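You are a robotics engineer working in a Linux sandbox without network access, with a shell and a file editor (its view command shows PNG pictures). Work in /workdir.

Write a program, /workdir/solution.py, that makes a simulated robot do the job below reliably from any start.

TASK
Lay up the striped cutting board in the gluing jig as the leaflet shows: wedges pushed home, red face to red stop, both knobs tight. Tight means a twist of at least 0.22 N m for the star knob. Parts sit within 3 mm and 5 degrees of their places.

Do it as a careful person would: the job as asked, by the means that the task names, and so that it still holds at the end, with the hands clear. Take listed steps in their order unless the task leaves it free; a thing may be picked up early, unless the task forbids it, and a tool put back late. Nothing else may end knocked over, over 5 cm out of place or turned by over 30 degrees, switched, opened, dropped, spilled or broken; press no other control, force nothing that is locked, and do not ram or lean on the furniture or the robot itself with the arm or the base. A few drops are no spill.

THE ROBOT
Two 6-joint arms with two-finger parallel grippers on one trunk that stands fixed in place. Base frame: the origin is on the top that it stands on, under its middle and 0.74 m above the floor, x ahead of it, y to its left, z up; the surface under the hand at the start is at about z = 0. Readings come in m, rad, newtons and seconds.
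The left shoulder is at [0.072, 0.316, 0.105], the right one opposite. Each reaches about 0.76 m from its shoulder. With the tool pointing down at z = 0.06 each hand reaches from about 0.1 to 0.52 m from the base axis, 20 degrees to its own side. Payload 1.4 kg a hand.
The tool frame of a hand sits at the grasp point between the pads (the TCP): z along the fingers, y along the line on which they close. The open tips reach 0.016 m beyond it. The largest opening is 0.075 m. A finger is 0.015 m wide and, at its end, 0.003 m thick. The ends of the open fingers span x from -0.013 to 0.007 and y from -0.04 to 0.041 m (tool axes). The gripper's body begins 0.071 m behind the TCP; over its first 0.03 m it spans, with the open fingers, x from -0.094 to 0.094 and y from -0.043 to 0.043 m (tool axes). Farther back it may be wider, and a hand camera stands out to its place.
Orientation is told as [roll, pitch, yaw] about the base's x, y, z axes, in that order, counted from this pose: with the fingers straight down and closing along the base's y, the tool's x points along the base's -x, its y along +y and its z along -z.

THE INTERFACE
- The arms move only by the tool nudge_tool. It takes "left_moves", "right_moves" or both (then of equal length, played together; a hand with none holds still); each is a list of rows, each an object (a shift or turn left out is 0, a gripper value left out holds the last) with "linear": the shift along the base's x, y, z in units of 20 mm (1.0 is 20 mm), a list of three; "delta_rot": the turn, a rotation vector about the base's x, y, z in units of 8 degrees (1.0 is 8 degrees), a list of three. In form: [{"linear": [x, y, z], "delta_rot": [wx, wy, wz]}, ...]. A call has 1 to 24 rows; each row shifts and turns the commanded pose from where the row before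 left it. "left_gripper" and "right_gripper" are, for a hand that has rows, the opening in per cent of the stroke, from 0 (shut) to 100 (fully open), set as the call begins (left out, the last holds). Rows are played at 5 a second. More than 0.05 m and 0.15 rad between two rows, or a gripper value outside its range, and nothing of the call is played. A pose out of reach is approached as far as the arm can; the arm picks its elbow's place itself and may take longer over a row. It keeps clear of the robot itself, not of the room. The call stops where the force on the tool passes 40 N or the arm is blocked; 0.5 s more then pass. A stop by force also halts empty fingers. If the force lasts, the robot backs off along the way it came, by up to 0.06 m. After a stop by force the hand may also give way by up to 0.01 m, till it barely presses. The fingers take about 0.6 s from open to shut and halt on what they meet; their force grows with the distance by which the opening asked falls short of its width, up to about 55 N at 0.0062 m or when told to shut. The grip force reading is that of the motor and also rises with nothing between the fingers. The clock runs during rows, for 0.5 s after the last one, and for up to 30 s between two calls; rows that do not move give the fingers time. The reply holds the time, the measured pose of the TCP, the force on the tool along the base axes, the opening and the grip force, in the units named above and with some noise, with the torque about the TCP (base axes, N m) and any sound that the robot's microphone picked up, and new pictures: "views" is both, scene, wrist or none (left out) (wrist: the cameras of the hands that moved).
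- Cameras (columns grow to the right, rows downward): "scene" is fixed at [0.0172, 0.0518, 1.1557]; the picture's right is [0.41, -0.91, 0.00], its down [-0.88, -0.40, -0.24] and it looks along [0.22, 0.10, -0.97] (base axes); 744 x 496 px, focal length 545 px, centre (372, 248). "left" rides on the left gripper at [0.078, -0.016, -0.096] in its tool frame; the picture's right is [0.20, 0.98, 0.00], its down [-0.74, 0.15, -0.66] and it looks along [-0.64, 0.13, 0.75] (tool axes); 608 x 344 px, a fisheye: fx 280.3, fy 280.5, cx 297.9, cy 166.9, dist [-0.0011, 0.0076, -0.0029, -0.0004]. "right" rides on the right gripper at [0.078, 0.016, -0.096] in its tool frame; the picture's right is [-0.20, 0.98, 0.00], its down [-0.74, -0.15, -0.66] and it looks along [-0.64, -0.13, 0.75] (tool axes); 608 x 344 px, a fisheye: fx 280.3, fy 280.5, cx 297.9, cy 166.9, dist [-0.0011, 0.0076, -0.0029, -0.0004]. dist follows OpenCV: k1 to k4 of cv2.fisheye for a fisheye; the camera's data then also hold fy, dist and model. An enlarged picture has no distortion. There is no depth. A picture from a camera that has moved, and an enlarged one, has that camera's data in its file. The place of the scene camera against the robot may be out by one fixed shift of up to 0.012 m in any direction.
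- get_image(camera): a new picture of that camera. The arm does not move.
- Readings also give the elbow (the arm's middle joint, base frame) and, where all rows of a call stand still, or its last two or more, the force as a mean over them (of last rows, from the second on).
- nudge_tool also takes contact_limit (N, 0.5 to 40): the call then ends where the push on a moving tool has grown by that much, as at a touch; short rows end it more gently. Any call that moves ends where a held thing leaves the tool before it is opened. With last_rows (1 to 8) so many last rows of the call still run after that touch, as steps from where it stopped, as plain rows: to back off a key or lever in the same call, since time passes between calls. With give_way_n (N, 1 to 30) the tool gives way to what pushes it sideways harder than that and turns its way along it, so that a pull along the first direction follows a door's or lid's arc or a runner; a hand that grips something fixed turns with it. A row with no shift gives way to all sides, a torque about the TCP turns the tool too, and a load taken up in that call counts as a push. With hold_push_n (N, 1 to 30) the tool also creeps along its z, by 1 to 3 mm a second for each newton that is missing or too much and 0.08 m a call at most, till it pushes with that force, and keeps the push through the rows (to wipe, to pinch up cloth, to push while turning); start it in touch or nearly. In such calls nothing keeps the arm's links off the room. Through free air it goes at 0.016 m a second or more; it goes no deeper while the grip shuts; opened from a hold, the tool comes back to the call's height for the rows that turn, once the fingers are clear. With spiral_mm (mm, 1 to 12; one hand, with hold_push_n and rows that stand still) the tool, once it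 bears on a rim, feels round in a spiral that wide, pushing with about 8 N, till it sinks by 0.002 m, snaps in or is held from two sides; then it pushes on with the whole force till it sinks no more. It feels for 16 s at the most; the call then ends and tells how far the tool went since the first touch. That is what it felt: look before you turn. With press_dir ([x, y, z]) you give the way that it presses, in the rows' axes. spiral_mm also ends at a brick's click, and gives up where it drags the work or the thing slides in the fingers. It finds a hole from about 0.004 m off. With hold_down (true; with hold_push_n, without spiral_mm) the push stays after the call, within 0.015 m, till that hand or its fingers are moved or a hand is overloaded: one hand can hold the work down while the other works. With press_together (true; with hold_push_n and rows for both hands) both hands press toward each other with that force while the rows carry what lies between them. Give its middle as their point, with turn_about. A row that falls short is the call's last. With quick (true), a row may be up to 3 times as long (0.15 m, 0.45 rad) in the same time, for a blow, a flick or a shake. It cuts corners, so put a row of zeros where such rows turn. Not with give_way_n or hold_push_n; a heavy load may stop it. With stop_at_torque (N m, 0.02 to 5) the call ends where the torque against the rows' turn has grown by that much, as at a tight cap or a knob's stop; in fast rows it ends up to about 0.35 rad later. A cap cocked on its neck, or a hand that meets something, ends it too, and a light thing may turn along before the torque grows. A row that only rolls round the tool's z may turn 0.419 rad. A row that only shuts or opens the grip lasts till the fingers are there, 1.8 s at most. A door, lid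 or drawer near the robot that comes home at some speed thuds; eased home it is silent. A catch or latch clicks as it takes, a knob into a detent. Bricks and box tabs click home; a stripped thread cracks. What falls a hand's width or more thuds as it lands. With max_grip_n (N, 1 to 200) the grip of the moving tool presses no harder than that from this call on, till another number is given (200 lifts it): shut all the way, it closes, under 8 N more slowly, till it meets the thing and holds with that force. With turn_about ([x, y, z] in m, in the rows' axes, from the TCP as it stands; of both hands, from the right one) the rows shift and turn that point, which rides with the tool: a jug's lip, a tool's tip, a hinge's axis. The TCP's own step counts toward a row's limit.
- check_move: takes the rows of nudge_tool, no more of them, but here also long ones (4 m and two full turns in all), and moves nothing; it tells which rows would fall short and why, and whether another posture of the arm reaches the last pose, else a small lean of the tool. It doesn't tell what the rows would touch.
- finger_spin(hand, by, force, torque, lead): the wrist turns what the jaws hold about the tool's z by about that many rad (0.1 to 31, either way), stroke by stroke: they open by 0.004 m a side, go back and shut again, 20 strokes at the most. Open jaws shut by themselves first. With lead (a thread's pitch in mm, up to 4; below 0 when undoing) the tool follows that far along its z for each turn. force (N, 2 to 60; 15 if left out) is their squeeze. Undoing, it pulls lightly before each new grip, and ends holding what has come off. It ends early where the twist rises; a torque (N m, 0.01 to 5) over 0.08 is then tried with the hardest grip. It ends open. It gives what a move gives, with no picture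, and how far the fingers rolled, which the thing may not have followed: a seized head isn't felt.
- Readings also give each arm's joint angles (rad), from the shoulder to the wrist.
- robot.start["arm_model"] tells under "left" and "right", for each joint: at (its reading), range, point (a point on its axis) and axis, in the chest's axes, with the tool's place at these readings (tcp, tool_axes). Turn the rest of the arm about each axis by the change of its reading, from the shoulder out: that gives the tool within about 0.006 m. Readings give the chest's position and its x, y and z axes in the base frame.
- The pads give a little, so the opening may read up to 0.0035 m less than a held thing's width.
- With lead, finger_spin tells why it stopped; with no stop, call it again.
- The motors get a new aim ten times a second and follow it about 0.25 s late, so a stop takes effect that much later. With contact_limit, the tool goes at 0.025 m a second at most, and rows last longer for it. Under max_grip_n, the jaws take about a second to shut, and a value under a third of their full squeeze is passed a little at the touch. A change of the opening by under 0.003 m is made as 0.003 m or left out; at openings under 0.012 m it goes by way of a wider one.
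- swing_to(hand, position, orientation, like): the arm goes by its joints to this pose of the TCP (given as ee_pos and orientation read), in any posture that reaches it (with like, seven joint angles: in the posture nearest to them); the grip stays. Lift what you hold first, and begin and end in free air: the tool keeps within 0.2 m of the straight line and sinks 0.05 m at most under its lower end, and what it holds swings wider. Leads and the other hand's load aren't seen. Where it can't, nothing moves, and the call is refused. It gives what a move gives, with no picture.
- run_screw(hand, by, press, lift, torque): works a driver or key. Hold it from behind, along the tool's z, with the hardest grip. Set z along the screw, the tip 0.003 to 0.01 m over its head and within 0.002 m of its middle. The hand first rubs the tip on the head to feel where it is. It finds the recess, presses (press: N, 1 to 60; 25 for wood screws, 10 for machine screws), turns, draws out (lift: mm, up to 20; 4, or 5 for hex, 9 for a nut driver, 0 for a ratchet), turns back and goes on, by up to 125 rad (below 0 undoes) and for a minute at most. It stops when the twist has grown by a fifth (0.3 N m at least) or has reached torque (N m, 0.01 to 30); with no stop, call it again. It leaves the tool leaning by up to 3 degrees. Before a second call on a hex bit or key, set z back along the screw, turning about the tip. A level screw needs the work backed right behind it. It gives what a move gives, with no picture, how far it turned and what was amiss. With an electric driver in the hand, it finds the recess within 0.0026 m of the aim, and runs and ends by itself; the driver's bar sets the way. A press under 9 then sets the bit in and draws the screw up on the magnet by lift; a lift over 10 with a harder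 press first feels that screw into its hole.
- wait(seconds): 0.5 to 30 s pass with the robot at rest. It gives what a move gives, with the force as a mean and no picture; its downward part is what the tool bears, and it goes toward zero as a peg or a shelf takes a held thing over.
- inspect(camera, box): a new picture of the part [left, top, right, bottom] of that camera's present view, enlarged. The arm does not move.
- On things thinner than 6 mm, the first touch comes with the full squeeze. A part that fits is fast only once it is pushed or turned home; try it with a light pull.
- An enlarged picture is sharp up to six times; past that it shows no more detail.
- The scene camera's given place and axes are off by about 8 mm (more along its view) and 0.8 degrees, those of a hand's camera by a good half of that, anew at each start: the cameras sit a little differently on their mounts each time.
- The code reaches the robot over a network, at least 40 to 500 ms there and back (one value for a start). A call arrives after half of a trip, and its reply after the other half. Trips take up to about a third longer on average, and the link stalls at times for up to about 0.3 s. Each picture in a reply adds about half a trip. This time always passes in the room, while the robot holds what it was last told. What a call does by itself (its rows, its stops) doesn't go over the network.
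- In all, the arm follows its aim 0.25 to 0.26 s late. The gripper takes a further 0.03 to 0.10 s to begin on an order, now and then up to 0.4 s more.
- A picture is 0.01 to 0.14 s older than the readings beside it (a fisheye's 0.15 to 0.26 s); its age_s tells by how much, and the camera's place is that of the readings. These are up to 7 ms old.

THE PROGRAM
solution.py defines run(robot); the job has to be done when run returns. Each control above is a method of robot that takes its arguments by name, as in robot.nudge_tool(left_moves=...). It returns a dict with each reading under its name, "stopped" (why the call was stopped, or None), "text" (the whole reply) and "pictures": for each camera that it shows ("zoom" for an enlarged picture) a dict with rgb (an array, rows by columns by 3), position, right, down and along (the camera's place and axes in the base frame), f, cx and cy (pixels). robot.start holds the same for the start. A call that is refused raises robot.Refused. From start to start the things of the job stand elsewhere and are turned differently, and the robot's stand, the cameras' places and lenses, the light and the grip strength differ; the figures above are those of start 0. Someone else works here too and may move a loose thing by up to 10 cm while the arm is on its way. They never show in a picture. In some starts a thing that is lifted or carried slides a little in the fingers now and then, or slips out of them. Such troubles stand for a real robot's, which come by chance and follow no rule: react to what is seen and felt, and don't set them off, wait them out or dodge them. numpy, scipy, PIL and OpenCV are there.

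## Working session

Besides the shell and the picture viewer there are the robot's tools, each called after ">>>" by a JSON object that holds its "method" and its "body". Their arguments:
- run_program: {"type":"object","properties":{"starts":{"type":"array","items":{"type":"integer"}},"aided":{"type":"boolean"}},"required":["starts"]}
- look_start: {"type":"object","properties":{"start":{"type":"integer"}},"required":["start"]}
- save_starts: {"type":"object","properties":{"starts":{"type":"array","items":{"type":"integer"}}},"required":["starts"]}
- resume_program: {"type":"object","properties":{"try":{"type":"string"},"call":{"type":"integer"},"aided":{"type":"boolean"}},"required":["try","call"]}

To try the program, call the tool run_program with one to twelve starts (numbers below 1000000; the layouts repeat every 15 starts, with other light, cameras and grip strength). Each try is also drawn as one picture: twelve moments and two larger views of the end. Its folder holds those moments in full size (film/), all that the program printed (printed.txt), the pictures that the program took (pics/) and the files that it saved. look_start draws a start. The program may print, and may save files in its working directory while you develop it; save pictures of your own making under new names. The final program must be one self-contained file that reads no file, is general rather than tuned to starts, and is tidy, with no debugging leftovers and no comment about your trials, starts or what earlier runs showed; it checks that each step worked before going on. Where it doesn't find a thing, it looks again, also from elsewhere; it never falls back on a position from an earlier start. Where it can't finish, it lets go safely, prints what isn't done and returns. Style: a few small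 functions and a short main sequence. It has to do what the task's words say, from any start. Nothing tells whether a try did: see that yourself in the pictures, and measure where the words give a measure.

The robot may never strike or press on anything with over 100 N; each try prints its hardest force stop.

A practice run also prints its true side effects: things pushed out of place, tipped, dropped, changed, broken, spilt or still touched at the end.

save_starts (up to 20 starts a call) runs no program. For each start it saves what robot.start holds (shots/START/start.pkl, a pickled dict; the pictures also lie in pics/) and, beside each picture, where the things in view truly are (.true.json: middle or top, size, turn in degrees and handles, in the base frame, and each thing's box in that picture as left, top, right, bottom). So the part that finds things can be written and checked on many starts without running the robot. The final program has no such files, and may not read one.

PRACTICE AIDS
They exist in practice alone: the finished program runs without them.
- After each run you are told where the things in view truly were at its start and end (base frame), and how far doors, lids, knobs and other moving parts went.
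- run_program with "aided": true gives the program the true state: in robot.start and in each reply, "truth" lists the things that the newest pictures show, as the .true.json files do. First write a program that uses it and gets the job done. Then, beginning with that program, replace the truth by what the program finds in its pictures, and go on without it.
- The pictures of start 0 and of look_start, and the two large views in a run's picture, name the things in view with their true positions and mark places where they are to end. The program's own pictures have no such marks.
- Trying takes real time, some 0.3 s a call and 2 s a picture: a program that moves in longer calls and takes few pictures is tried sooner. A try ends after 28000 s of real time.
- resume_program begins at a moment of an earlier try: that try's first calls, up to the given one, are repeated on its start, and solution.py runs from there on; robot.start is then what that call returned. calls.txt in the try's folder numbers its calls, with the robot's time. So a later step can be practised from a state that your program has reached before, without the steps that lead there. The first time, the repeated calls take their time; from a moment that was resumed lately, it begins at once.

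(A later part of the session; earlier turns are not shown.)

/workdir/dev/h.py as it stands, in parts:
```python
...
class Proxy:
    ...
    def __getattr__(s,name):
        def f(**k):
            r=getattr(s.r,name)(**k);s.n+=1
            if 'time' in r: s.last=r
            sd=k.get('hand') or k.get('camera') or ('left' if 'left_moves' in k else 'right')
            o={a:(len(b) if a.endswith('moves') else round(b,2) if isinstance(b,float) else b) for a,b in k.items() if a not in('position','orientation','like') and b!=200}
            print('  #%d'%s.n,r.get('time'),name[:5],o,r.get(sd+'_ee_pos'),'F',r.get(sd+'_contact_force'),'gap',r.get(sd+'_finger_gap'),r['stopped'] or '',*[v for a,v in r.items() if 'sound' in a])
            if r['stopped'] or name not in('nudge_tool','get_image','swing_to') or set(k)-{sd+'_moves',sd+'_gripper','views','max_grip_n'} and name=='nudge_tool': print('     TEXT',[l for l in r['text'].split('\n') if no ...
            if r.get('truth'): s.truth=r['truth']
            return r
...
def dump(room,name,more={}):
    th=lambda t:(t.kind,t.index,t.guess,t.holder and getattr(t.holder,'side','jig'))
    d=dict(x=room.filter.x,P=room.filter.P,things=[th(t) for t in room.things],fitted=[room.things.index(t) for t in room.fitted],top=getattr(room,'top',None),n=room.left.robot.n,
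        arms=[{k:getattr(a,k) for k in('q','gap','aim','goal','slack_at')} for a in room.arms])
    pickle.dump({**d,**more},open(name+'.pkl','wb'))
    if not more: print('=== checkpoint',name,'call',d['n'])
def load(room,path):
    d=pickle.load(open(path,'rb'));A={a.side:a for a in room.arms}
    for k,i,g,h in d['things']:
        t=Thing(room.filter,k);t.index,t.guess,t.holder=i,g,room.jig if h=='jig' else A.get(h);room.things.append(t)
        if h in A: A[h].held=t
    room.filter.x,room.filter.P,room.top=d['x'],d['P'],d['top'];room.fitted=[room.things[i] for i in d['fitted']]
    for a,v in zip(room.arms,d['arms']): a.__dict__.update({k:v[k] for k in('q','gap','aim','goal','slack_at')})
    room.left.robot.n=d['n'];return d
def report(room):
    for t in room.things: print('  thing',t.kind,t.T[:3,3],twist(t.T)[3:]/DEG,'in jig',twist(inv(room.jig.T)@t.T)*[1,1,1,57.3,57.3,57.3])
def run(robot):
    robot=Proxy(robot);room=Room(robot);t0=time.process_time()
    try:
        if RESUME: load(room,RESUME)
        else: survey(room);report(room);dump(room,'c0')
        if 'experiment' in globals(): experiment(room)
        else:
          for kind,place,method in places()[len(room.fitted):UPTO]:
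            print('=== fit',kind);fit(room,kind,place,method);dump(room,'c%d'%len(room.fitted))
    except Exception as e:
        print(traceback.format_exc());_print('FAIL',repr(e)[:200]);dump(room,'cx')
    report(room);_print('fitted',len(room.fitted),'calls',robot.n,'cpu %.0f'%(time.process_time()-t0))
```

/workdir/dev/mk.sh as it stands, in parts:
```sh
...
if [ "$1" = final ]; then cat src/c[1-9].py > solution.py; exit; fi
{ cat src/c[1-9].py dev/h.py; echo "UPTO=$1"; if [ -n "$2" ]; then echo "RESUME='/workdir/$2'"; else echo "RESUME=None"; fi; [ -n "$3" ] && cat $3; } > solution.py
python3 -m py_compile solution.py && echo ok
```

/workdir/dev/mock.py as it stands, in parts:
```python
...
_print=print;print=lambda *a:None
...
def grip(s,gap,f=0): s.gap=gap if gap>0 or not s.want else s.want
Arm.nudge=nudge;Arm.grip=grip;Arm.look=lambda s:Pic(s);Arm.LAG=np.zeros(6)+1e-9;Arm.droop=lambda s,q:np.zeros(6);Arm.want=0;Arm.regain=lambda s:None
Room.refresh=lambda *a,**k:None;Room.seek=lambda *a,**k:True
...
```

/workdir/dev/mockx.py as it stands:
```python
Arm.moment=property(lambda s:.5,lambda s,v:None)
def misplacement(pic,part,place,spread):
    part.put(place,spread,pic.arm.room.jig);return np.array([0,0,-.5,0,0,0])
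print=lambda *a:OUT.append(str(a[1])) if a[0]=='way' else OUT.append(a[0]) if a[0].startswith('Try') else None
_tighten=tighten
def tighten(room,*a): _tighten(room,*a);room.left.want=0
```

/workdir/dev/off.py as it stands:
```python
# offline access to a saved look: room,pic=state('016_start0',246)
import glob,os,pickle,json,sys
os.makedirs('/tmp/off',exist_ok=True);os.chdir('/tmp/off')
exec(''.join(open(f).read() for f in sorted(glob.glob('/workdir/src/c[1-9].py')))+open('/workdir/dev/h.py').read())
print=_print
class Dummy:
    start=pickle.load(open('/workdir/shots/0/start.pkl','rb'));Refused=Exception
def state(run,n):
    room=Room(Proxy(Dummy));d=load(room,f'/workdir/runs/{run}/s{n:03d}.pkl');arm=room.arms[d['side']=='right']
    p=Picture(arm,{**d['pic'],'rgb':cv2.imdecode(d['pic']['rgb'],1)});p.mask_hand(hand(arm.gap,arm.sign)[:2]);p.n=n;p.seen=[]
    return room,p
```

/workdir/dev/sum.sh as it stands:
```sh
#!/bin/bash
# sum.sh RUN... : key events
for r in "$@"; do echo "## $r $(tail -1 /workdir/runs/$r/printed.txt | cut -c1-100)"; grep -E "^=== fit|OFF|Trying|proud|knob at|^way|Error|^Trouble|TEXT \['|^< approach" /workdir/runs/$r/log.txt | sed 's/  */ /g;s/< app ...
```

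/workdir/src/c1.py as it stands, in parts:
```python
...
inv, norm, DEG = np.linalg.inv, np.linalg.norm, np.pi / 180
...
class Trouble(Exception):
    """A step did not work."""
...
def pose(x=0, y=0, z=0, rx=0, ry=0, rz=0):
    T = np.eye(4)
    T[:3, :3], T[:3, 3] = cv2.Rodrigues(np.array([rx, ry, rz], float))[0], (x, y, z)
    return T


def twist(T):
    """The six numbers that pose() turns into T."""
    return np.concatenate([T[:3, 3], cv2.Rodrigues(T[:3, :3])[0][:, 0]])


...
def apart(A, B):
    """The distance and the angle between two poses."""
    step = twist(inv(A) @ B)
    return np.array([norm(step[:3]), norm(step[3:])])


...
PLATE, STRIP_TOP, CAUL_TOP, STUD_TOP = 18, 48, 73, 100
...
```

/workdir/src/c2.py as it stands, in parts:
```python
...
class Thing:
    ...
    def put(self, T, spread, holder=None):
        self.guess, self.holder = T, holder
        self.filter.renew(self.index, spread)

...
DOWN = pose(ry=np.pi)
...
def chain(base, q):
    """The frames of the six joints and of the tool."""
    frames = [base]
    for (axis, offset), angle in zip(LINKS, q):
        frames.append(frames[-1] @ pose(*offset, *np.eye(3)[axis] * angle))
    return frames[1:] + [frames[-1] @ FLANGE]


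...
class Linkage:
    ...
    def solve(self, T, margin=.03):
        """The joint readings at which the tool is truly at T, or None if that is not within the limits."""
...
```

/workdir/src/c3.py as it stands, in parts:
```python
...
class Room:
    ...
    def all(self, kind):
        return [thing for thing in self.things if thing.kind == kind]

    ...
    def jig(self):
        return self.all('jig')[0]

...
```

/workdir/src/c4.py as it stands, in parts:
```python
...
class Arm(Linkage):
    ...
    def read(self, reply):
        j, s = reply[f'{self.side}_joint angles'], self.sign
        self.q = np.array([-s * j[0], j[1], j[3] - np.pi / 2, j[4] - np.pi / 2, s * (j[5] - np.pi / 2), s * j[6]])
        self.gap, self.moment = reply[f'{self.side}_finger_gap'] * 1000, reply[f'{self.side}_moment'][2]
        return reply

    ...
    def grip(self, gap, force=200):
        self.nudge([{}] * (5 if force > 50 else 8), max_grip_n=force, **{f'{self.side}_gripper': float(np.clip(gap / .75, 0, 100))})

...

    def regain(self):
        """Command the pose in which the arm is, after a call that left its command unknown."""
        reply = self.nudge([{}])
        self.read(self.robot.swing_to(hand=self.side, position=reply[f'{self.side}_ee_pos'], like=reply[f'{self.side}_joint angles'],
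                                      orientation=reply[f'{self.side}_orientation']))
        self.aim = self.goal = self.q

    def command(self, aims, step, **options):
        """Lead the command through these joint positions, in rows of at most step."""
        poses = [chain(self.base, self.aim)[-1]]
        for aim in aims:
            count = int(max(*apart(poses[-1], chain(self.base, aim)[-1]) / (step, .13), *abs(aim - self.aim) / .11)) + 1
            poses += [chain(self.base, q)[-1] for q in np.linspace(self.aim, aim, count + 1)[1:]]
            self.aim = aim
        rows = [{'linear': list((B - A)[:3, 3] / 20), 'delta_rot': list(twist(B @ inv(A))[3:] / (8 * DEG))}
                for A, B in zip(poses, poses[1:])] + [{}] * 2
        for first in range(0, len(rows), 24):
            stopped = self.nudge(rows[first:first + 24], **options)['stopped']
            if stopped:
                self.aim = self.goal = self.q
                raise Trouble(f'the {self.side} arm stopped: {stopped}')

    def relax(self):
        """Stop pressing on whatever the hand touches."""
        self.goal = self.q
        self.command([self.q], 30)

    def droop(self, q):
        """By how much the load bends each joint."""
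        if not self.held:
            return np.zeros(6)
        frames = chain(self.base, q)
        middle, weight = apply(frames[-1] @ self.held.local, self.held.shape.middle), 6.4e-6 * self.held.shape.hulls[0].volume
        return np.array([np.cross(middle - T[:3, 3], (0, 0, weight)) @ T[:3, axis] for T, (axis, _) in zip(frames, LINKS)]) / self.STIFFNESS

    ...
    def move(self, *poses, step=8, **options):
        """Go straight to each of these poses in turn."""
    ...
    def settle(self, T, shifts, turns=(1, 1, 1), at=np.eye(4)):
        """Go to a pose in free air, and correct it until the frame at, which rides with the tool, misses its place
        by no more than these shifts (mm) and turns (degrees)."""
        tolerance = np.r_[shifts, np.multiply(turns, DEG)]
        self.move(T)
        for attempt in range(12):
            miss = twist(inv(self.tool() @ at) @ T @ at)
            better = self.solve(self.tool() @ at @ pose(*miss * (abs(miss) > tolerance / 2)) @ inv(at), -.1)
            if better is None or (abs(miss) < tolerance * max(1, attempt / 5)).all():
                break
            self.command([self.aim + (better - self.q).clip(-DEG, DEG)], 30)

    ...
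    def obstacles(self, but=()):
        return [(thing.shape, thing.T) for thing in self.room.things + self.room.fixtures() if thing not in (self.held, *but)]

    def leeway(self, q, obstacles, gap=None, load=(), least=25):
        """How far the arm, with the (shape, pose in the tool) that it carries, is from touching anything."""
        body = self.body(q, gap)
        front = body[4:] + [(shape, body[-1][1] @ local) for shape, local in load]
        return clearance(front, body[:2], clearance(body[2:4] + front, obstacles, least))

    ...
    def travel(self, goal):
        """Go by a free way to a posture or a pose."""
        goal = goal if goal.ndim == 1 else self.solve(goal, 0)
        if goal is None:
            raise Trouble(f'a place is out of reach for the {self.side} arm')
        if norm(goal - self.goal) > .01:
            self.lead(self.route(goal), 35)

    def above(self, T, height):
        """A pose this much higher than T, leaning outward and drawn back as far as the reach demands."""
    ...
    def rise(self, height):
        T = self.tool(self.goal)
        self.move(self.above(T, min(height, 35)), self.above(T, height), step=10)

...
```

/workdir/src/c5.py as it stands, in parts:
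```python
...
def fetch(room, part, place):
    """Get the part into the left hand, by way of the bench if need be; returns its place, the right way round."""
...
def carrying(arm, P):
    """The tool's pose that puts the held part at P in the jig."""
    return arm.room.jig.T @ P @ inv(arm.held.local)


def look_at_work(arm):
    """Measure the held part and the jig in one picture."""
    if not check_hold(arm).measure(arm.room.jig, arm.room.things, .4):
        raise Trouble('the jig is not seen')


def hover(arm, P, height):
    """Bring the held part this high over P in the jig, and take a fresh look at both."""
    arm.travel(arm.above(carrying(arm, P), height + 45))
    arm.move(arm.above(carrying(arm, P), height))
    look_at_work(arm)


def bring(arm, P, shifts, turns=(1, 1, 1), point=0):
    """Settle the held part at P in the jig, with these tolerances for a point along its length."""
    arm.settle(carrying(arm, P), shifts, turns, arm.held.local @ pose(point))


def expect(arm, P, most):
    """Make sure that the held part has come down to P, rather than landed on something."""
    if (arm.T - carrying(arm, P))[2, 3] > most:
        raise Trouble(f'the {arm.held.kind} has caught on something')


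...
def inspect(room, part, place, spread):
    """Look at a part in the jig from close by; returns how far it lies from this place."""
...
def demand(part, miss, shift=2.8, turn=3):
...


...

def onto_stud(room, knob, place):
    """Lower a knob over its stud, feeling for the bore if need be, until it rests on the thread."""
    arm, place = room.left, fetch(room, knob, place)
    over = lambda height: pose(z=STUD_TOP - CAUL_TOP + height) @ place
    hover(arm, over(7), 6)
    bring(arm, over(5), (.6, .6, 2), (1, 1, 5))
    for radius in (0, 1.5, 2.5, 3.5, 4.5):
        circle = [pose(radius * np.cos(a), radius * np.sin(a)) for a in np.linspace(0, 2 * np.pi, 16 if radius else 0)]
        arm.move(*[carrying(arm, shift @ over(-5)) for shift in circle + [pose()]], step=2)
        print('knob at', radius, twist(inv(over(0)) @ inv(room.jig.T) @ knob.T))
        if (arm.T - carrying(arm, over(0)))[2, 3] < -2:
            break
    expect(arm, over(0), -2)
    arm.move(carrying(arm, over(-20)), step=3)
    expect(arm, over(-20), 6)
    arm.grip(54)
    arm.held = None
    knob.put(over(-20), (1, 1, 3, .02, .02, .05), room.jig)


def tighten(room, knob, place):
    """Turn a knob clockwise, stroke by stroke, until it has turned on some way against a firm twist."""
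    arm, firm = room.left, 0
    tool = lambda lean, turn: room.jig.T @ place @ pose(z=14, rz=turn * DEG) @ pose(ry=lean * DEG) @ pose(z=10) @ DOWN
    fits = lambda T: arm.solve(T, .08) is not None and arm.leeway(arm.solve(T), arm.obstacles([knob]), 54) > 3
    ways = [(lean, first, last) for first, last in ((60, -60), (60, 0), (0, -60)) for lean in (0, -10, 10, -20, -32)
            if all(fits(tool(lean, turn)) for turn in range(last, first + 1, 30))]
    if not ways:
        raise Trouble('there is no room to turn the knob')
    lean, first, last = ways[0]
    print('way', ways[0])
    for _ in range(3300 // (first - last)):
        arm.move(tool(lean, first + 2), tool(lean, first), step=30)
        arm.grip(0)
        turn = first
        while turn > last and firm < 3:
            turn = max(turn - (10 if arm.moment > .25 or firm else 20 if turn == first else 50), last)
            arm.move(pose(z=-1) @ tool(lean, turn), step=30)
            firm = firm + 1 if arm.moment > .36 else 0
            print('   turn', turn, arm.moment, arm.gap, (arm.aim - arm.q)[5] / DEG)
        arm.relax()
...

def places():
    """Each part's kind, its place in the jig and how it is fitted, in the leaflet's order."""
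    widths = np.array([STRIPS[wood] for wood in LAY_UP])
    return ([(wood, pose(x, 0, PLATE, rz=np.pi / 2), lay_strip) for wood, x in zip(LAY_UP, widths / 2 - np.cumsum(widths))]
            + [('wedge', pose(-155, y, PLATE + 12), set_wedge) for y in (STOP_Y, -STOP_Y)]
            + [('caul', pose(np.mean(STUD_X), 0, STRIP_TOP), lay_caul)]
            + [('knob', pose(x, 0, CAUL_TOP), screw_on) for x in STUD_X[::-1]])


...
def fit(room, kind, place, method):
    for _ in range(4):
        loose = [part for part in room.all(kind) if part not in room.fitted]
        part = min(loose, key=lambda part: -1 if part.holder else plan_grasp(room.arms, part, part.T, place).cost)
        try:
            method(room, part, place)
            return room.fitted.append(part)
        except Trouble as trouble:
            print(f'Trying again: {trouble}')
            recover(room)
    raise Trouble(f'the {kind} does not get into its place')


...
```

```bash
cd /workdir && cat > dev/t3.py <<'E'
exec(open('/workdir/dev/off.py').read())
for f in sorted(glob.glob('/workdir/runs/029_start0/s*.pkl'))+sorted(glob.glob('/workdir/runs/028_start0/s4[45]*.pkl')):
    d=pickle.load(open(f,'rb'));a=d['arms'][d['side']=='right']
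    if abs(a['q']-a['aim']).max()>1.3*DEG or 'left'==d['side'] and 730<d['n']<765 or '028' in f:
        B=pose(60,300*(1 if d['side']=='left' else -1),105);A,Q=chain(B,a['aim'])[-1],chain(B,a['q'])[-1]
        print(f[-18:],d['side'][0],'aim',a['aim'],'q-aim',(a['q']-a['aim'])/DEG,(Q-A)[:3,3],'%.0f'%norm(A[:3,3]-B[:3,3]))
print([(j['range']) for j in Dummy.start['arm_model']['left']['joints']] if 'joints' in Dummy.start['arm_model']['left'] else Dummy.start['arm_model']['left'].keys())
E
OMP_NUM_THREADS=1 python3 dev/t3.py; grep -n "^74[0-5]\|^ *74[0-5]" runs/029_start0/calls.txt | cut -c1-200
```

```text
29_start0/s489.pkl l aim [-0.39 -0.51  0.59 -0.52  0.01 -0.02] q-aim [ 0.33 -0.08  1.62 -1.35  0.33 -0.24] [ 0.69  2.2  -7.1 ] 204
29_start0/s515.pkl l aim [-0.41 -0.52  0.6  -0.53  0.01 -0.  ] q-aim [ 0.15  0.33  1.39 -1.29  0.15 -0.17] [ 1.03  0.77 -7.21] 204
29_start0/s529.pkl l aim [-0.39 -0.55  0.61 -0.52  0.01 -0.01] q-aim [ 0.    1.31 -0.5   0.32 -0.23 -0.29] [ 0.93 -0.86 -1.76] 202
29_start0/s717.pkl l aim [-0.44 -0.3   0.2  -0.08  0.03 -0.44] q-aim [-0.38 -1.11  2.47 -2.08 -0.69 -0.32] [-0.87 -2.88 -7.4 ] 207
29_start0/s722.pkl r aim [-0.09  0.67 -0.59 -0.18  0.02 -1.23] q-aim [-0.46 -1.59  1.75  0.13 -0.48  0.63] [-7.41 -4.4   3.37] 445
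29_start0/s724.pkl r aim [-0.08  0.79 -0.52 -0.24 -0.01 -1.21] q-aim [-0.45 -1.7   0.35 -0.04  0.39 -0.55] [ 0.85 -2.24 11.16] 441
29_start0/s731.pkl r aim [-0.09  0.71 -0.65 -0.11  0.01 -1.19] q-aim [-0.01  1.09  1.91 -0.88 -0.53 -0.54] [ -2.91  -1.2  -16.43] 438
29_start0/s743.pkl l aim [-0.84  0.78 -0.77 -0.6   0.   -0.02] q-aim [-0.44 -2.45  3.42 -1.67  0.46 -0.77] [-4.71  1.91  4.73] 548
29_start0/s745.pkl l aim [-0.84  0.96 -0.89 -0.49 -0.02 -0.07] q-aim [-0.31 -3.19  5.8  -3.75  0.36 -0.11] [-2.94  0.55  1.64] 545
29_start0/s759.pkl l aim [-0.83  0.82 -0.86 -0.51 -0.   -0.05] q-aim [-0.11  0.22  4.15 -2.71 -0.25 -0.26] [ -2.1   -0.04 -21.87] 544
29_start0/s762.pkl l aim [-0.19  0.23 -0.04 -0.61  0.02 -0.02] q-aim [ 0.29  0.73  1.28 -0.53 -0.5  -1.21] [ -2.25   1.88 -11.03] 391
28_start0/s443.pkl l aim [-1.01  0.85 -0.93 -0.46  0.1   0.3 ] q-aim [-0.05 -0.34 -0.88  1.41  0.32 -0.43] [-1.29  3.47  5.92] 545
28_start0/s445.pkl l aim [-1.01  0.85 -0.93 -0.46  0.1   0.3 ] q-aim [-0.05 -0.34 -0.88  1.41  0.32 -0.43] [-1.29  3.47  5.92] 545
28_start0/s447.pkl l aim [-1.    0.97 -0.92 -0.48  0.1   0.27] q-aim [-0.56 -0.49 -0.07  0.66  0.31  0.59] [-5.18 -0.89  4.21] 548
28_start0/s456.pkl l aim [-0.99  0.82 -0.87 -0.49  0.11  0.27] q-aim [-0.18  2.77 -1.09 -0.02 -0.52  0.28] [ -0.73  -5.16 -19.16] 543
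28_start0/s459.pkl l aim [-0.39 -0.52  0.59 -0.52 -0.   -0.02] q-aim [-0.12  1.16 -0.78  0.73  0.25 -0.01] [ 0.47  0.15 -0.24] 205
dict_keys(['at', 'range', 'point', 'axis', 'slides', 'tcp', 'tool_axes'])
740:740 1645.7 s nudge_tool
741:741 1651.3 s nudge_tool
742:742 1652.8 s nudge_tool
743:743 1653.7 s nudge_tool
744:744 1656.8 s nudge_tool
745:745 1657.6 s nudge_tool
```

```bash
cd /workdir && awk '/^way/{n++} n==1' runs/029_start0/log.txt | grep -B1 "left_gripper': 0.0" | grep miss | sed 's/  */ /g' | awk 'NR<4 || NR%3==0'; sed -n '/#71[0-9] /,/#720 /p' runs/029_start0/log.txt | grep -v "TEXT \[\]" | sed 's/  */ /g;s/nudge //;s/left_moves/L/' | cut -c1-120 | head -24; sed -n '/#459 /,$p' runs/029_start0/log.txt | head -0; grep -m12 miss runs/029_start0/log.txt | sed 's/  */ /g'
```

```text
 miss [ 1.39 -3.29 -3.93] [-1.2 0.78 -0.69] dq [ 0.15 1.17 0.25 -0.9 -1.35 -0.85]
 miss [ 2.31 -2.11 -2.82] [-0.33 0.49 -0.7 ] dq [-0.2 1.17 -0.15 -0.61 -0.43 -0.5 ]
 miss [ 3.7 0.54 -3.53] [ 0.15 0.33 -0.53] dq [ 0.2 1.29 -0.15 -0.78 0.09 -0.73]
 miss [ 2.48 0.18 -3.3 ] [-0.13 0.1 -0.64] dq [ 0.2 0.77 0.19 -0.9 -0.14 -0.85]
 miss [ 2.13 1.78 -4.98] [-0.11 0.2 -0.64] dq [ 0.61 0.77 0.59 -1.18 -0.14 -1.25]
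 miss [ 0.57 1.78 -4.07] [ 0.07 -0.06 -0.82] dq [ 0.32 0.2 0.76 -1.01 0.09 -1.13]
 miss [-0.22 1.74 -5.51] [ 0.18 -0.09 -0.99] dq [ 0.15 0.09 1.16 -1.3 0.2 -1.13]
 miss [ 0.17 1.75 -5.57] [ 0.16 -0.2 -1.16] dq [ 0.15 0.09 1.16 -1.41 0.2 -1.31]
 miss [-1.43 2.37 -6.06] [ 0.21 -0.27 -1.39] dq [ 0.15 -0.31 1.57 -1.47 0.26 -1.54]
 #710 1576.6 {'L': 4} [0.2484, 0.2209, 0.0931] F [2.2, -2.8, 1.3] gap 0.0357 
 miss [ 1.03 -2.23 -4.63] [-1.1 -0.78 4.17] dq [ 0.82 -0.43 1.21 -1.99 -0.62 3.37]
 turn -20 0.7 35.7 -3.965057003228534
 #711 1578.0 {'L': 4} [0.248, 0.2197, 0.0932] F [3.8, -2.4, 1.7] gap 0.0357 
 miss [ 0. -2.47 -4.78] [-1.24 -0.65 4.48] dq [ 0.8 -0.46 1.25 -1.98 -0.76 3.7 ]
 turn -30 0.71 35.7 -4.302720764315786
 #712 1579.3 {'L': 3} [0.2491, 0.2207, 0.0929] F [4.9, -1.8, 6.2] gap 0.0357 
 #713 1581.2 {'L': 5, 'left_gripper': 72.0} [0.2472, 0.2216, 0.0902] F [0.9, -1.9, 3.6] gap 0.0537 
 #714 1584.0 {'L': 11} [0.2458, 0.2233, 0.1656] F [-2.3, 0.4, -3.2] gap 0.0537 
 miss [-1.49 2.6 -7.68] [ 0.05 0.07 -0.63] dq [ 0.28 -0.78 2.42 -1.54 -0. -0.91]
 #715 1585.9 {'L': 5, 'left_gripper': 100.0} [0.2459, 0.2234, 0.1658] F [-2.2, 2.2, -3.1] gap 0.0746 
> inspect knob 
 #716 1587.6 {'L': 5} [0.2341, 0.2394, 0.1927] F [1.1, -1.8, 2.0] gap 0.0746 
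 #717 1588.5 {'L': 1, 'views': 'wrist'} [0.2341, 0.2395, 0.1927] F [0.8, -1.2, 2.0] gap 0.0746 
 measure#717 jig True share 0.94 moved [ 0.4 1.89 -0.69 0.26 0.02 0.12]
 measure#717 knob True share 0.82 moved [ 0.38 0.24 -1.6 -0.17 0.23 -13.87]
 OFF knob [ 0.3 0.2 -1.53 -0.16 0.21 -13.87] ('true', [0.247, 0.23, 0.084], 57.0, 0)
< inspect cpu 0.3 
=== checkpoint c10 call 717
> pick knob 
> approach knob 
 #718 1593.1 {'L': 17} [0.191, 0.5956, 0.3058] F [-2.8, -2.3, -4.3] gap 0.0746 
 #719 1594.8 {'right_moves': 5, 'right_gripper': 100.0} [0.1834, -0.5919, 0.3139] F [-0.1, 0.6, -0.4] gap 0.0748 
 #720 1600.2 {'right_moves': 24} [0.4286, -0.3929, 0.1505] F [-6.5, 1.2, -2.6] gap 0.0748 
 miss [ 0.73 -1.6 -0.46] [ 0.16 0.53 -0.18] dq [-0.34 0.84 -0.39 0.11 -0. 0.16]
 miss [-0.77 0.24 0.45] [-0.06 0.19 0.07] dq [ 0.1 -0.03 -0.12 0.29 -0.13 0.01]
 miss [ 0.27 -0.35 -3.96] [ 0.03 0.58 -0.02] dq [ 0.11 0.51 0.57 -0.53 -0.23 -0.06]
 miss [-0.18 -0.5 -2.32] [ 0.16 0.78 -0.14] dq [-0.03 0.72 0.05 0.02 -0.18 -0.06]
 miss [-1.11 0.57 5.92] [-0.4 -0.04 0.17] dq [ 0.41 -0.32 -1.16 1.3 -0.42 -0.1 ]
 miss [-0.28 0.03 5.75] [-0.16 -0.25 0.43] dq [ 0.01 -0.21 -1.16 1.07 0.1 0.42]
 miss [0.03 0.07 5.44] [-0.1 -0.58 0.14] dq [-0.11 -0.44 -0.93 0.79 0.21 0.19]
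 miss [ 0.86 -0.41 5.64] [-0.42 -0.69 0.08] dq [ 0.12 -0.44 -0.93 0.56 -0.13 0.02]
 miss [ 2.13 -1.76 5.65] [-0.63 -0.91 -0.2 ] dq [ 0.01 -0.32 -0.93 0.16 -0.3 -0.1 ]
 miss [ 2.33 -4.26 4.8 ] [-0.67 -0.91 0.07] dq [-0.75 -0.2 -0.8 -0.3 -0.08 0.92]
 miss [ 1.84 -5.02 5.1 ] [-1.16 -0.7 0.33] dq [-0.5 -0.31 -0.82 -0.24 -0.8 1.04]
 miss [5.89 1.08 5.65] [ 0.22 -1.87 0.55] dq [ 0.12 -0.32 -0.82 -0.53 1.01 0.08]
```

```bash
cd /workdir
python3 - <<'E'
def sub(f,a,b):
    s=open(f).read();assert a in s,(f,a);open(f,'w').write(s.replace(a,b))
s=open('src/c4.py').read()
a=s.index("    def regain(self):");b=s.index("    def command(self")
s=s[:a]+'''    def relax(self):
        """Command the pose in which the arm is: it stops pressing, and its command is known exactly again."""
        self.goal, reading = self.q, lambda name: self.reply[f'{self.side}_{name}']
        try:
            self.read(self.robot.swing_to(hand=self.side, position=reading('ee_pos'), orientation=reading('orientation'),
                                          like=reading('joint angles')))
            self.aim = self.goal
        except self.robot.Refused:
            self.command([self.goal], 30)

'''+s[b:]
a=s.index('    def relax(self):\n        """Stop pressing');b=s.index("    def droop(self")
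s=s[:a]+s[b:]
s=s.replace("        j, s = reply[f'{self.side}_joint angles'], self.sign","        self.reply, j, s = reply, reply[f'{self.side}_joint angles'], self.sign")
s=s.replace('''        if norm(goal - self.goal) > .01:
''','''        if norm(goal - self.goal) > .01:
            self.relax()
''')
open('src/c4.py','w').write(s)
s=open('src/c5.py').read()
a=s.index("def onto_stud(");b=s.index("def places()")
s=s[:a]+'''def onto_stud(room, knob, place):
    """Lower a knob over its stud, trying here and there for the bore, until it rests on the thread."""
    arm, place = room.left, fetch(room, knob, place)
    over = lambda height, radius=0, angle=0: pose(radius * np.cos(angle), radius * np.sin(angle), STUD_TOP - CAUL_TOP + height) @ place
    sunk = lambda: (arm.T - carrying(arm, over(0)))[2, 3] < -2.2
    hover(arm, over(7), 6)
    for attempt in range(8):
        aside = over(0, 1.5 * (attempt > 1), 2.4 * attempt)
        bring(arm, pose(z=4) @ aside, (.6, .6, 1.5), (1, 1, 5))
        arm.move(carrying(arm, pose(z=-5) @ aside), step=2)
        print('knob at', attempt, twist(inv(over(0)) @ inv(room.jig.T) @ knob.T))
        if not sunk():
            arm.move(*[carrying(arm, over(-6, 2.5, angle)) for angle in np.linspace(0, 4 * np.pi, 20)], step=2)
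            print('knob at circ', twist(inv(over(0)) @ inv(room.jig.T) @ knob.T))
        if sunk():
            break
        arm.move(carrying(arm, over(12)), step=4)
        look_at_work(arm)
    expect(arm, over(0), -2)
    arm.move(carrying(arm, over(-20)), step=3)
    expect(arm, over(-20), 6)
    arm.relax()
    arm.grip(54)
    arm.held = None
    knob.put(over(-20), (.3, .3, 3, .005, .005, .05), room.jig)


def turning_way(arm, knob, tool):
    """The hand's lean and the two ends of a stroke, in degrees, with which there is reach and room at a knob."""
    free = lambda T: arm.solve(T, .08) is not None and arm.leeway(arm.solve(T), arm.obstacles([knob]), 54) > 3
    for (first, last), lean in itertools.product(((60, -60), (60, 0), (0, -60)), (0, -10, 10, -20, -32)):
        if all(free(tool(lean, turn)) for turn in range(last, first + 1, 30)):
            return lean, first, last
    raise Trouble('there is no room to turn the knob')


def tighten(room, knob, place):
    """Turn a knob clockwise, stroke by stroke, until it has gone on some way against well over the twist asked."""
    arm, felt = room.left, [0]
    tool = lambda lean, turn: room.jig.T @ place @ pose(z=14, rz=turn * DEG) @ pose(ry=lean * DEG) @ pose(z=10) @ DOWN
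    lean, first, last = turning_way(arm, knob, tool)
    print('way', (lean, first, last))
    if apart(arm.T, tool(lean, 0))[0] > 25:
        arm.travel(arm.above(tool(lean, first), 50))
    for _ in range(3300 // (first - last)):
        arm.move(tool(lean, first + 5), tool(lean, first), step=35)
        idle, turn = np.clip(arm.moment, .05, .25), first
        arm.settle(tool(lean, first), (5, 4, 4), (3, 3, 3))
        arm.grip(0)
        while turn > last and min(felt[-3:]) < .26:
            if not 33 < arm.gap < 40:
                raise Trouble('the fingers have missed the knob')
            turn = max(turn - (60 if felt[-1] < .1 else 10), last)
            arm.move(pose(z=-1) @ tool(lean, turn), step=35)
            felt.append(arm.moment - idle)
            print('   turn', turn, arm.moment, arm.gap, idle)
        arm.relax()
        arm.grip(54)
        if min(felt[-3:]) >= .26:
            return
    raise Trouble('the knob does not get tight')


def screw_on(room, knob, place):
    outward = -(inv(room.jig.T @ place) @ room.left.base)[:2, 3]
    place = place @ pose(rz=np.arctan2(outward[1], outward[0]))
    if knob.holder is not room.jig or norm((knob.local - place)[:2, 3]) > 3:
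        onto_stud(room, knob, place)
    tighten(room, knob, place)
    room.left.rise(80)
    room.left.grip(75)
    demand(knob, inspect(room, knob, place, (.3, .3, 3, .005, .005, .3)) * (0, 0, 1, 0, 0, 0), 3.5)


'''+s[b:]
open('src/c5.py','w').write(s)
sub('src/c4.py','''        self.move(T)
        for attempt''','''        if apart(self.tool(self.goal), T) @ (1, 100) > .1:
            self.move(T)
        for attempt''')
s=open('dev/h.py').read()
s=s.replace("    report(room);_print('fitted'","    pickle.dump(CMD,open('cmd.pkl','wb'));report(room);_print('fitted'")
s=s.replace("            r=getattr(s.r,name)(**k);s.n+=1","            try: r=getattr(s.r,name)(**k);s.n+=1\n            except s.Refused as e: print('REFUSED',name,str(e)[:150]);raise")
s=s.replace("name not in('nudge_tool','get_image','swing_to')","name not in('nudge_tool','get_image','swing_to')")
open('dev/h.py','w').write(s)
E
sed -i 's/Arm.regain=lambda s:None/Arm.relax=lambda s:None/' dev/mock.py
sed -i 's/^Arm.moment=.*/Arm.moment=property(lambda s:.6,lambda s,v:None)/' dev/mockx.py; sed -i 's/|^Trouble|/|^Trouble|REFUSED|/' dev/sum.sh; dev/mall.sh | grep -c "60, -60) .*60, -60)"; grep -h FAIL dev/o1 dev/o2; grep -h -o "Try[^:]*:[a-z ]*" dev/o1 dev/o2 | sort | uniq -c; dev/mk.sh 11
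```

```text
15
ok
```

>>> {"method": "run_program", "body": {"starts": [16,17,18,19,20,21], "aided": true}}

```text
start 16: the program ran to its end; ended at 508 s after 242 calls; force stops 0; side effects: none; picture: runs/030_start16/film.png
truly, at the start (base frame, m): cherry strip middle [0.291, 0.518, 0.015], turned -88.0 degrees; maple strip middle [0.117, 0.046, 0.015], turned 99.0 degrees; walnut strip middle [0.292, -0.204, 0.015], turned -86.0 degrees; padauk strip middle [0.574, 0.534, 0.015], turned -67.0 degrees; maple strip middle [0.397, 0.544, 0.015], turned -94.0 degrees; cherry strip middle [0.153, 0.465, 0.015], turned 134.0 degrees; wedge middle [0.231, -0.157, 0.033], turned 174.0 degrees; wedge middle [0.575, -0.186, 0.033], turned -107.0 degrees; oak caul middle [0.39, -0.152, 0.013], turned -6.0 degrees; star knob middle [0.191, -0.095, 0.012], turned -17.0 degrees; star knob middle [0.485, -0.162, 0.012], turned 70.0 degrees; lid middle [0.637, -0.31, 0.088], turned -90.0 degrees; hand cleaner tub middle [0.637, -0.31, 0.045], turned -90.0 degrees
truly, at the end (base frame, m): cherry strip middle [0.421, 0.18, 0.033], turned 90.0 degrees; maple strip middle [0.398, 0.18, 0.033], turned 90.0 degrees; walnut strip middle [0.374, 0.181, 0.033], turned -90.0 degrees; padauk strip middle [0.352, 0.179, 0.033], turned 90.0 degrees; maple strip middle [0.397, 0.544, 0.015], turned -94.0 degrees; cherry strip middle [0.153, 0.465, 0.015], turned 134.0 degrees; wedge middle [0.231, -0.157, 0.033], turned 174.0 degrees; wedge middle [0.575, -0.186, 0.033], turned -107.0 degrees; oak caul middle [0.39, -0.152, 0.013], turned -6.0 degrees; star knob middle [0.189, -0.107, 0.015], turned -10.0 degrees; star knob middle [0.485, -0.162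, 0.012], turned 70.0 degrees; leaflet middle [0.61, 0.154, 0.133], turned -92.0 degrees; narrow rail middle [0.172, -0.741, 0.01], turned -89.0 degrees; wide rail middle [0.172, -0.824, 0.01], turned -91.0 degrees; narrow rail middle [0.172, -0.912, 0.01], turned -88.0 degrees
FAIL Trouble('the padauk does not get into its place')
fitted 3 calls 242 cpu 82

start 17: the program ran to its end; ended at 469 s after 205 calls; force stops 0; side effects: none; picture: runs/030_start17/film.png
truly, at the start (base frame, m): cherry strip middle [0.37, 0.631, 0.015], turned 94.0 degrees; maple strip middle [0.165, 0.067, 0.015], turned 82.0 degrees; walnut strip middle [0.3, -0.066, 0.015], turned -92.0 degrees; padauk strip middle [0.143, 0.611, 0.015], turned -49.0 degrees; maple strip middle [0.452, 0.619, 0.015], turned -86.0 degrees; cherry strip middle [0.277, 0.598, 0.015], turned -92.0 degrees; wedge middle [0.404, -0.003, 0.033], turned 53.0 degrees; wedge middle [0.499, -0.185, 0.033], turned -112.0 degrees; oak caul middle [0.384, -0.191, 0.013], turned -174.0 degrees; star knob middle [0.196, -0.11, 0.012], turned -141.0 degrees; star knob middle [0.495, -0.059, 0.012], turned 163.0 degrees; leaflet middle [0.601, 0.272, 0.133], turned -93.0 degrees; lid middle [0.637, -0.21, 0.088], turned -90.0 degrees; hand cleaner tub middle [0.637, -0.21, 0.045], turned -90.0 degrees; leaflet middle [0.586, -0.67, 0.133], turned -90.0 degrees; narrow rail middle [0.172, -0.641, 0.01], turned -89.0 degrees
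truly, at the end (base frame, m): cherry strip middle [0.37, 0.631, 0.015], turned 94.0 degrees; maple strip middle [0.398, 0.279, 0.033], turned 90.0 degrees; walnut strip middle [0.374, 0.279, 0.033], turned -90.0 degrees; padauk strip middle [0.352, 0.28, 0.033], turned 90.0 degrees; maple strip middle [0.452, 0.619, 0.015], turned -86.0 degrees; cherry strip middle [0.421, 0.279, 0.033], turned 90.0 degrees; wedge middle [0.404, -0.003, 0.033], turned 53.0 degrees; wedge middle [0.499, -0.185, 0.033], turned -112.0 degrees; oak caul middle [0.384, -0.191, 0.013], turned -174.0 degrees; star knob middle [0.196, -0.11, 0.012], turned -141.0 degrees; star knob middle [0.495, -0.059, 0.012], turned 163.0 degrees; leaflet middle [0.601, 0.272, 0.133], turned -93.0 degrees; narrow rail middle [0.172, -0.641, 0.01], turned -89.0 degrees; wide rail middle [0.172, -0.724, 0.01], turned -91.0 degrees; narrow rail middle [0.172, -0.812, 0.01], turned -88.0 degrees
FAIL Trouble('the padauk does not get into its place')
fitted 3 calls 205 cpu 80

start 18: the program ran to its end; ended at 410 s after 206 calls; force stops 0; side effects: none; picture: runs/030_start18/film.png
truly, at the start (base frame, m): cherry strip middle [0.366, 0.569, 0.015], turned -85.0 degrees; maple strip middle [0.324, -0.085, 0.015], turned -92.0 degrees; walnut strip middle [0.155, 0.004, 0.015], turned 71.0 degrees; padauk strip middle [0.192, 0.489, 0.015], turned -127.0 degrees; maple strip middle [0.522, 0.585, 0.015], turned 123.0 degrees; cherry strip middle [0.304, 0.515, 0.015], turned -92.0 degrees; wedge middle [0.418, 0.021, 0.033], turned -4.0 degrees; wedge middle [0.511, -0.052, 0.033], turned 155.0 degrees; oak caul middle [0.369, -0.194, 0.013], turned -180.0 degrees; star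 knob middle [0.521, -0.175, 0.012], turned 66.0 degrees; star knob middle [0.482, -0.244, 0.012], turned -155.0 degrees; lid middle [0.637, -0.26, 0.088], turned -90.0 degrees; hand cleaner tub middle [0.637, -0.26, 0.045], turned -90.0 degrees
truly, at the end (base frame, m): cherry strip middle [0.366, 0.569, 0.015], turned -85.0 degrees; maple strip middle [0.398, 0.231, 0.033], turned -90.0 degrees; walnut strip middle [0.374, 0.23, 0.033], turned 90.0 degrees; padauk strip middle [0.352, 0.23, 0.033], turned 90.0 degrees; maple strip middle [0.522, 0.585, 0.015], turned 123.0 degrees; cherry strip middle [0.421, 0.229, 0.033], turned 90.0 degrees; wedge middle [0.418, 0.021, 0.033], turned -4.0 degrees; wedge middle [0.511, -0.052, 0.033], turned 155.0 degrees; oak caul middle [0.369, -0.194, 0.013], turned -180.0 degrees; star knob middle [0.521, -0.175, 0.012], turned 66.0 degrees; star knob middle [0.482, -0.244, 0.012], turned -155.0 degrees; leaflet middle [0.591, 0.235, 0.133], turned -92.0 degrees; narrow rail middle [0.172, -0.691, 0.01], turned -89.0 degrees; wide rail middle [0.172, -0.774, 0.01], turned -91.0 degrees; narrow rail middle [0.172, -0.862, 0.01], turned -88.0 degrees
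FAIL Trouble('the padauk does not get into its place')
fitted 3 calls 206 cpu 80

start 19: the program ran to its end; ended at 500 s after 237 calls; force stops 0; side effects: none; picture: runs/030_start19/film.png
truly, at the start (base frame, m): cherry strip middle [0.367, 0.565, 0.015], turned -92.0 degrees; maple strip middle [0.192, 0.163, 0.015], turned -79.0 degrees; walnut strip middle [0.296, -0.09, 0.015], turned -82.0 degrees; padauk strip middle [0.16, 0.568, 0.015], turned -94.0 degrees; maple strip middle [0.529, 0.513, 0.015], turned 48.0 degrees; cherry strip middle [0.303, 0.519, 0.015], turned -90.0 degrees; wedge middle [0.347, -0.252, 0.033], turned 149.0 degrees; wedge middle [0.53, -0.106, 0.033], turned 88.0 degrees; oak caul middle [0.372, -0.067, 0.013], turned 2.0 degrees; star knob middle [0.126, -0.005, 0.012], turned -83.0 degrees; star knob middle [0.184, -0.159, 0.012], turned -136.0 degrees; lid middle [0.637, -0.26, 0.088], turned -90.0 degrees; hand cleaner tub middle [0.637, -0.26, 0.045], turned -90.0 degrees
truly, at the end (base frame, m): cherry strip middle [0.367, 0.565, 0.015], turned -92.0 degrees; maple strip middle [0.398, 0.23, 0.033], turned -90.0 degrees; walnut strip middle [0.374, 0.23, 0.033], turned -90.0 degrees; padauk strip middle [0.352, 0.229, 0.033], turned 90.0 degrees; maple strip middle [0.529, 0.513, 0.015], turned 48.0 degrees; cherry strip middle [0.421, 0.229, 0.033], turned 90.0 degrees; wedge middle [0.347, -0.252, 0.033], turned 149.0 degrees; wedge middle [0.53, -0.106, 0.033], turned 88.0 degrees; oak caul middle [0.372, -0.067, 0.013], turned 2.0 degrees; star knob middle [0.126, -0.005, 0.012], turned -83.0 degrees; star knob middle [0.184, -0.159, 0.012], turned -136.0 degrees; leaflet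 middle [0.603, 0.18, 0.133], turned -95.0 degrees; narrow rail middle [0.172, -0.691, 0.01], turned -89.0 degrees; wide rail middle [0.172, -0.774, 0.01], turned -91.0 degrees; narrow rail middle [0.172, -0.862, 0.01], turned -88.0 degrees
FAIL Trouble('the padauk does not get into its place')
fitted 3 calls 237 cpu 84

start 20: the program ran to its end; ended at 443 s after 199 calls; force stops 0; side effects: none; picture: runs/030_start20/film.png
truly, at the start (base frame, m): cherry strip middle [0.358, 0.623, 0.015], turned -84.0 degrees; maple strip middle [0.119, 0.029, 0.015], turned -110.0 degrees; walnut strip middle [0.299, -0.02, 0.015], turned -89.0 degrees; padauk strip middle [0.052, 0.515, 0.015], turned 113.0 degrees; maple strip middle [0.42, 0.614, 0.015], turned -92.0 degrees; cherry strip middle [0.289, 0.586, 0.015], turned -88.0 degrees; wedge middle [0.4, 0.096, 0.033], turned -38.0 degrees; wedge middle [0.404, -0.026, 0.033], turned 84.0 degrees; oak caul middle [0.453, -0.217, 0.013], turned 116.0 degrees; star knob middle [0.465, 0.072, 0.012], turned -176.0 degrees; star knob middle [0.573, 0.012, 0.012], turned 0.0 degrees; leaflet middle [0.612, 0.298, 0.133], turned -92.0 degrees; lid middle [0.637, -0.21, 0.088], turned -90.0 degrees; hand cleaner tub middle [0.637, -0.21, 0.045], turned -90.0 degrees; leaflet middle [0.586, -0.67, 0.133], turned -90.0 degrees; narrow rail middle [0.172, -0.641, 0.01], turned -89.0 degrees
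truly, at the end (base frame, m): cherry strip middle [0.358, 0.623, 0.015], turned -84.0 degrees; maple strip middle [0.398, 0.281, 0.033], turned -90.0 degrees; walnut strip middle [0.374, 0.28, 0.033], turned -90.0 degrees; padauk strip middle [0.352, 0.279, 0.033], turned -90.0 degrees; maple strip middle [0.42, 0.614, 0.015], turned -92.0 degrees; cherry strip middle [0.421, 0.28, 0.033], turned 90.0 degrees; wedge middle [0.4, 0.096, 0.033], turned -38.0 degrees; wedge middle [0.404, -0.026, 0.033], turned 84.0 degrees; oak caul middle [0.453, -0.217, 0.013], turned 116.0 degrees; star knob middle [0.465, 0.072, 0.012], turned -176.0 degrees; star knob middle [0.573, 0.012, 0.012], turned 0.0 degrees; leaflet middle [0.612, 0.298, 0.133], turned -92.0 degrees; narrow rail middle [0.172, -0.641, 0.01], turned -89.0 degrees; wide rail middle [0.172, -0.724, 0.01], turned -91.0 degrees; narrow rail middle [0.172, -0.812, 0.01], turned -88.0 degrees
FAIL Trouble('the padauk does not get into its place')
fitted 3 calls 199 cpu 75

start 21: the program ran to its end; ended at 406 s after 195 calls; force stops 0; side effects: none; picture: runs/030_start21/film.png
truly, at the start (base frame, m): cherry strip middle [0.449, 0.58, 0.015], turned 85.0 degrees; maple strip middle [0.216, -0.014, 0.015], turned -89.0 degrees; walnut strip middle [0.299, -0.006, 0.015], turned -82.0 degrees; padauk strip middle [0.147, 0.25, 0.015], turned -99.0 degrees; maple strip middle [0.375, 0.571, 0.015], turned -95.0 degrees; cherry strip middle [0.127, 0.653, 0.015], turned 80.0 degrees; wedge middle [0.098, -0.022, 0.033], turned 158.0 degrees; wedge middle [0.483, 0.273, 0.033], turned -5.0 degrees; oak caul middle [0.376, -0.037, 0.013], turned -1.0 degrees; star knob middle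 [0.459, 0.084, 0.012], turned 148.0 degrees; star knob middle [0.463, -0.097, 0.012], turned -173.0 degrees; leaflet middle [0.623, 0.251, 0.133], turned -91.0 degrees; lid middle [0.637, -0.21, 0.088], turned -90.0 degrees; hand cleaner tub middle [0.637, -0.21, 0.045], turned -90.0 degrees; leaflet middle [0.586, -0.67, 0.133], turned -90.0 degrees; narrow rail middle [0.172, -0.641, 0.01], turned -89.0 degrees
truly, at the end (base frame, m): cherry strip middle [0.449, 0.58, 0.015], turned 85.0 degrees; maple strip middle [0.295, 0.051, 0.039], turned -82.0 degrees; walnut strip middle [0.307, -0.006, 0.015], turned -82.0 degrees; padauk strip middle [0.147, 0.25, 0.015], turned -99.0 degrees; maple strip middle [0.398, 0.28, 0.033], turned 90.0 degrees; cherry strip middle [0.421, 0.279, 0.033], turned -90.0 degrees; wedge middle [0.098, -0.022, 0.033], turned 158.0 degrees; wedge middle [0.483, 0.273, 0.033], turned -5.0 degrees; oak caul middle [0.376, -0.037, 0.013], turned -1.0 degrees; star knob middle [0.459, 0.084, 0.012], turned 148.0 degrees; star knob middle [0.463, -0.097, 0.012], turned -173.0 degrees; narrow rail middle [0.172, -0.641, 0.01], turned -89.0 degrees; wide rail middle [0.172, -0.724, 0.01], turned -91.0 degrees; narrow rail middle [0.172, -0.812, 0.01], turned -88.0 degrees; lid middle [0.637, -0.21, 0.088], turned -90.0 degrees; hand cleaner tub middle [0.637, -0.21, 0.045], turned -90.0 degrees
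FAIL Trouble('the walnut does not get into its place')
fitted 2 calls 195 cpu 76
```

```bash
cd /workdir; awk 'NR%4==1' dev/mon.txt | paste -sd'|'; for r in runs/030*; do echo "## $r $(tail -1 $r/printed.txt)"; grep -E "^=== fit|Trying|Error|REFUSED|^way" $r/log.txt | sed 's/=== fit //;s/Trying again:/!/' | cut -c1-110 | paste -sd' '; done
```

```text
00:23:46 351 1 0.98|00:27:46 2359 25 3.30|00:31:47 2470 25 0.26|00:35:47 1028 10 1.02
## runs/030_start16 fitted 3 calls 242 cpu 82
cherry maple walnut padauk ! the padauk is not where it was put ! no hand can get at the padauk ! no hand can get at the padauk ! no hand can get at the padauk
## runs/030_start17 fitted 3 calls 205 cpu 80
cherry maple walnut padauk ! the padauk is not where it was put ! no hand can get at the padauk ! no hand can get at the padauk ! no hand can get at the padauk
## runs/030_start18 fitted 3 calls 206 cpu 80
cherry maple walnut padauk ! the padauk is not where it was put ! no hand can get at the padauk ! no hand can get at the padauk ! no hand can get at the padauk
## runs/030_start19 fitted 3 calls 237 cpu 84
cherry maple walnut padauk ! the padauk is not where it was put ! no hand can get at the padauk ! no hand can get at the padauk ! no hand can get at the padauk
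## runs/030_start20 fitted 3 calls 199 cpu 75
cherry maple walnut padauk ! the padauk is not where it was put ! no hand can get at the padauk ! no hand can get at the padauk ! no hand can get at the padauk
## runs/030_start21 fitted 2 calls 195 cpu 76
cherry maple ! the left arm stopped: stopped in row 6 (left hand): the held thing left the tool; the commanded pose is now  ! the left arm stopped: stopped in row 7 (left hand): the held thing left the tool; the commanded pose is now  walnut ! a finger has landed on something at the walnut ! the fingers have missed the walnut ! the walnut is gone ! the walnut is gone
```

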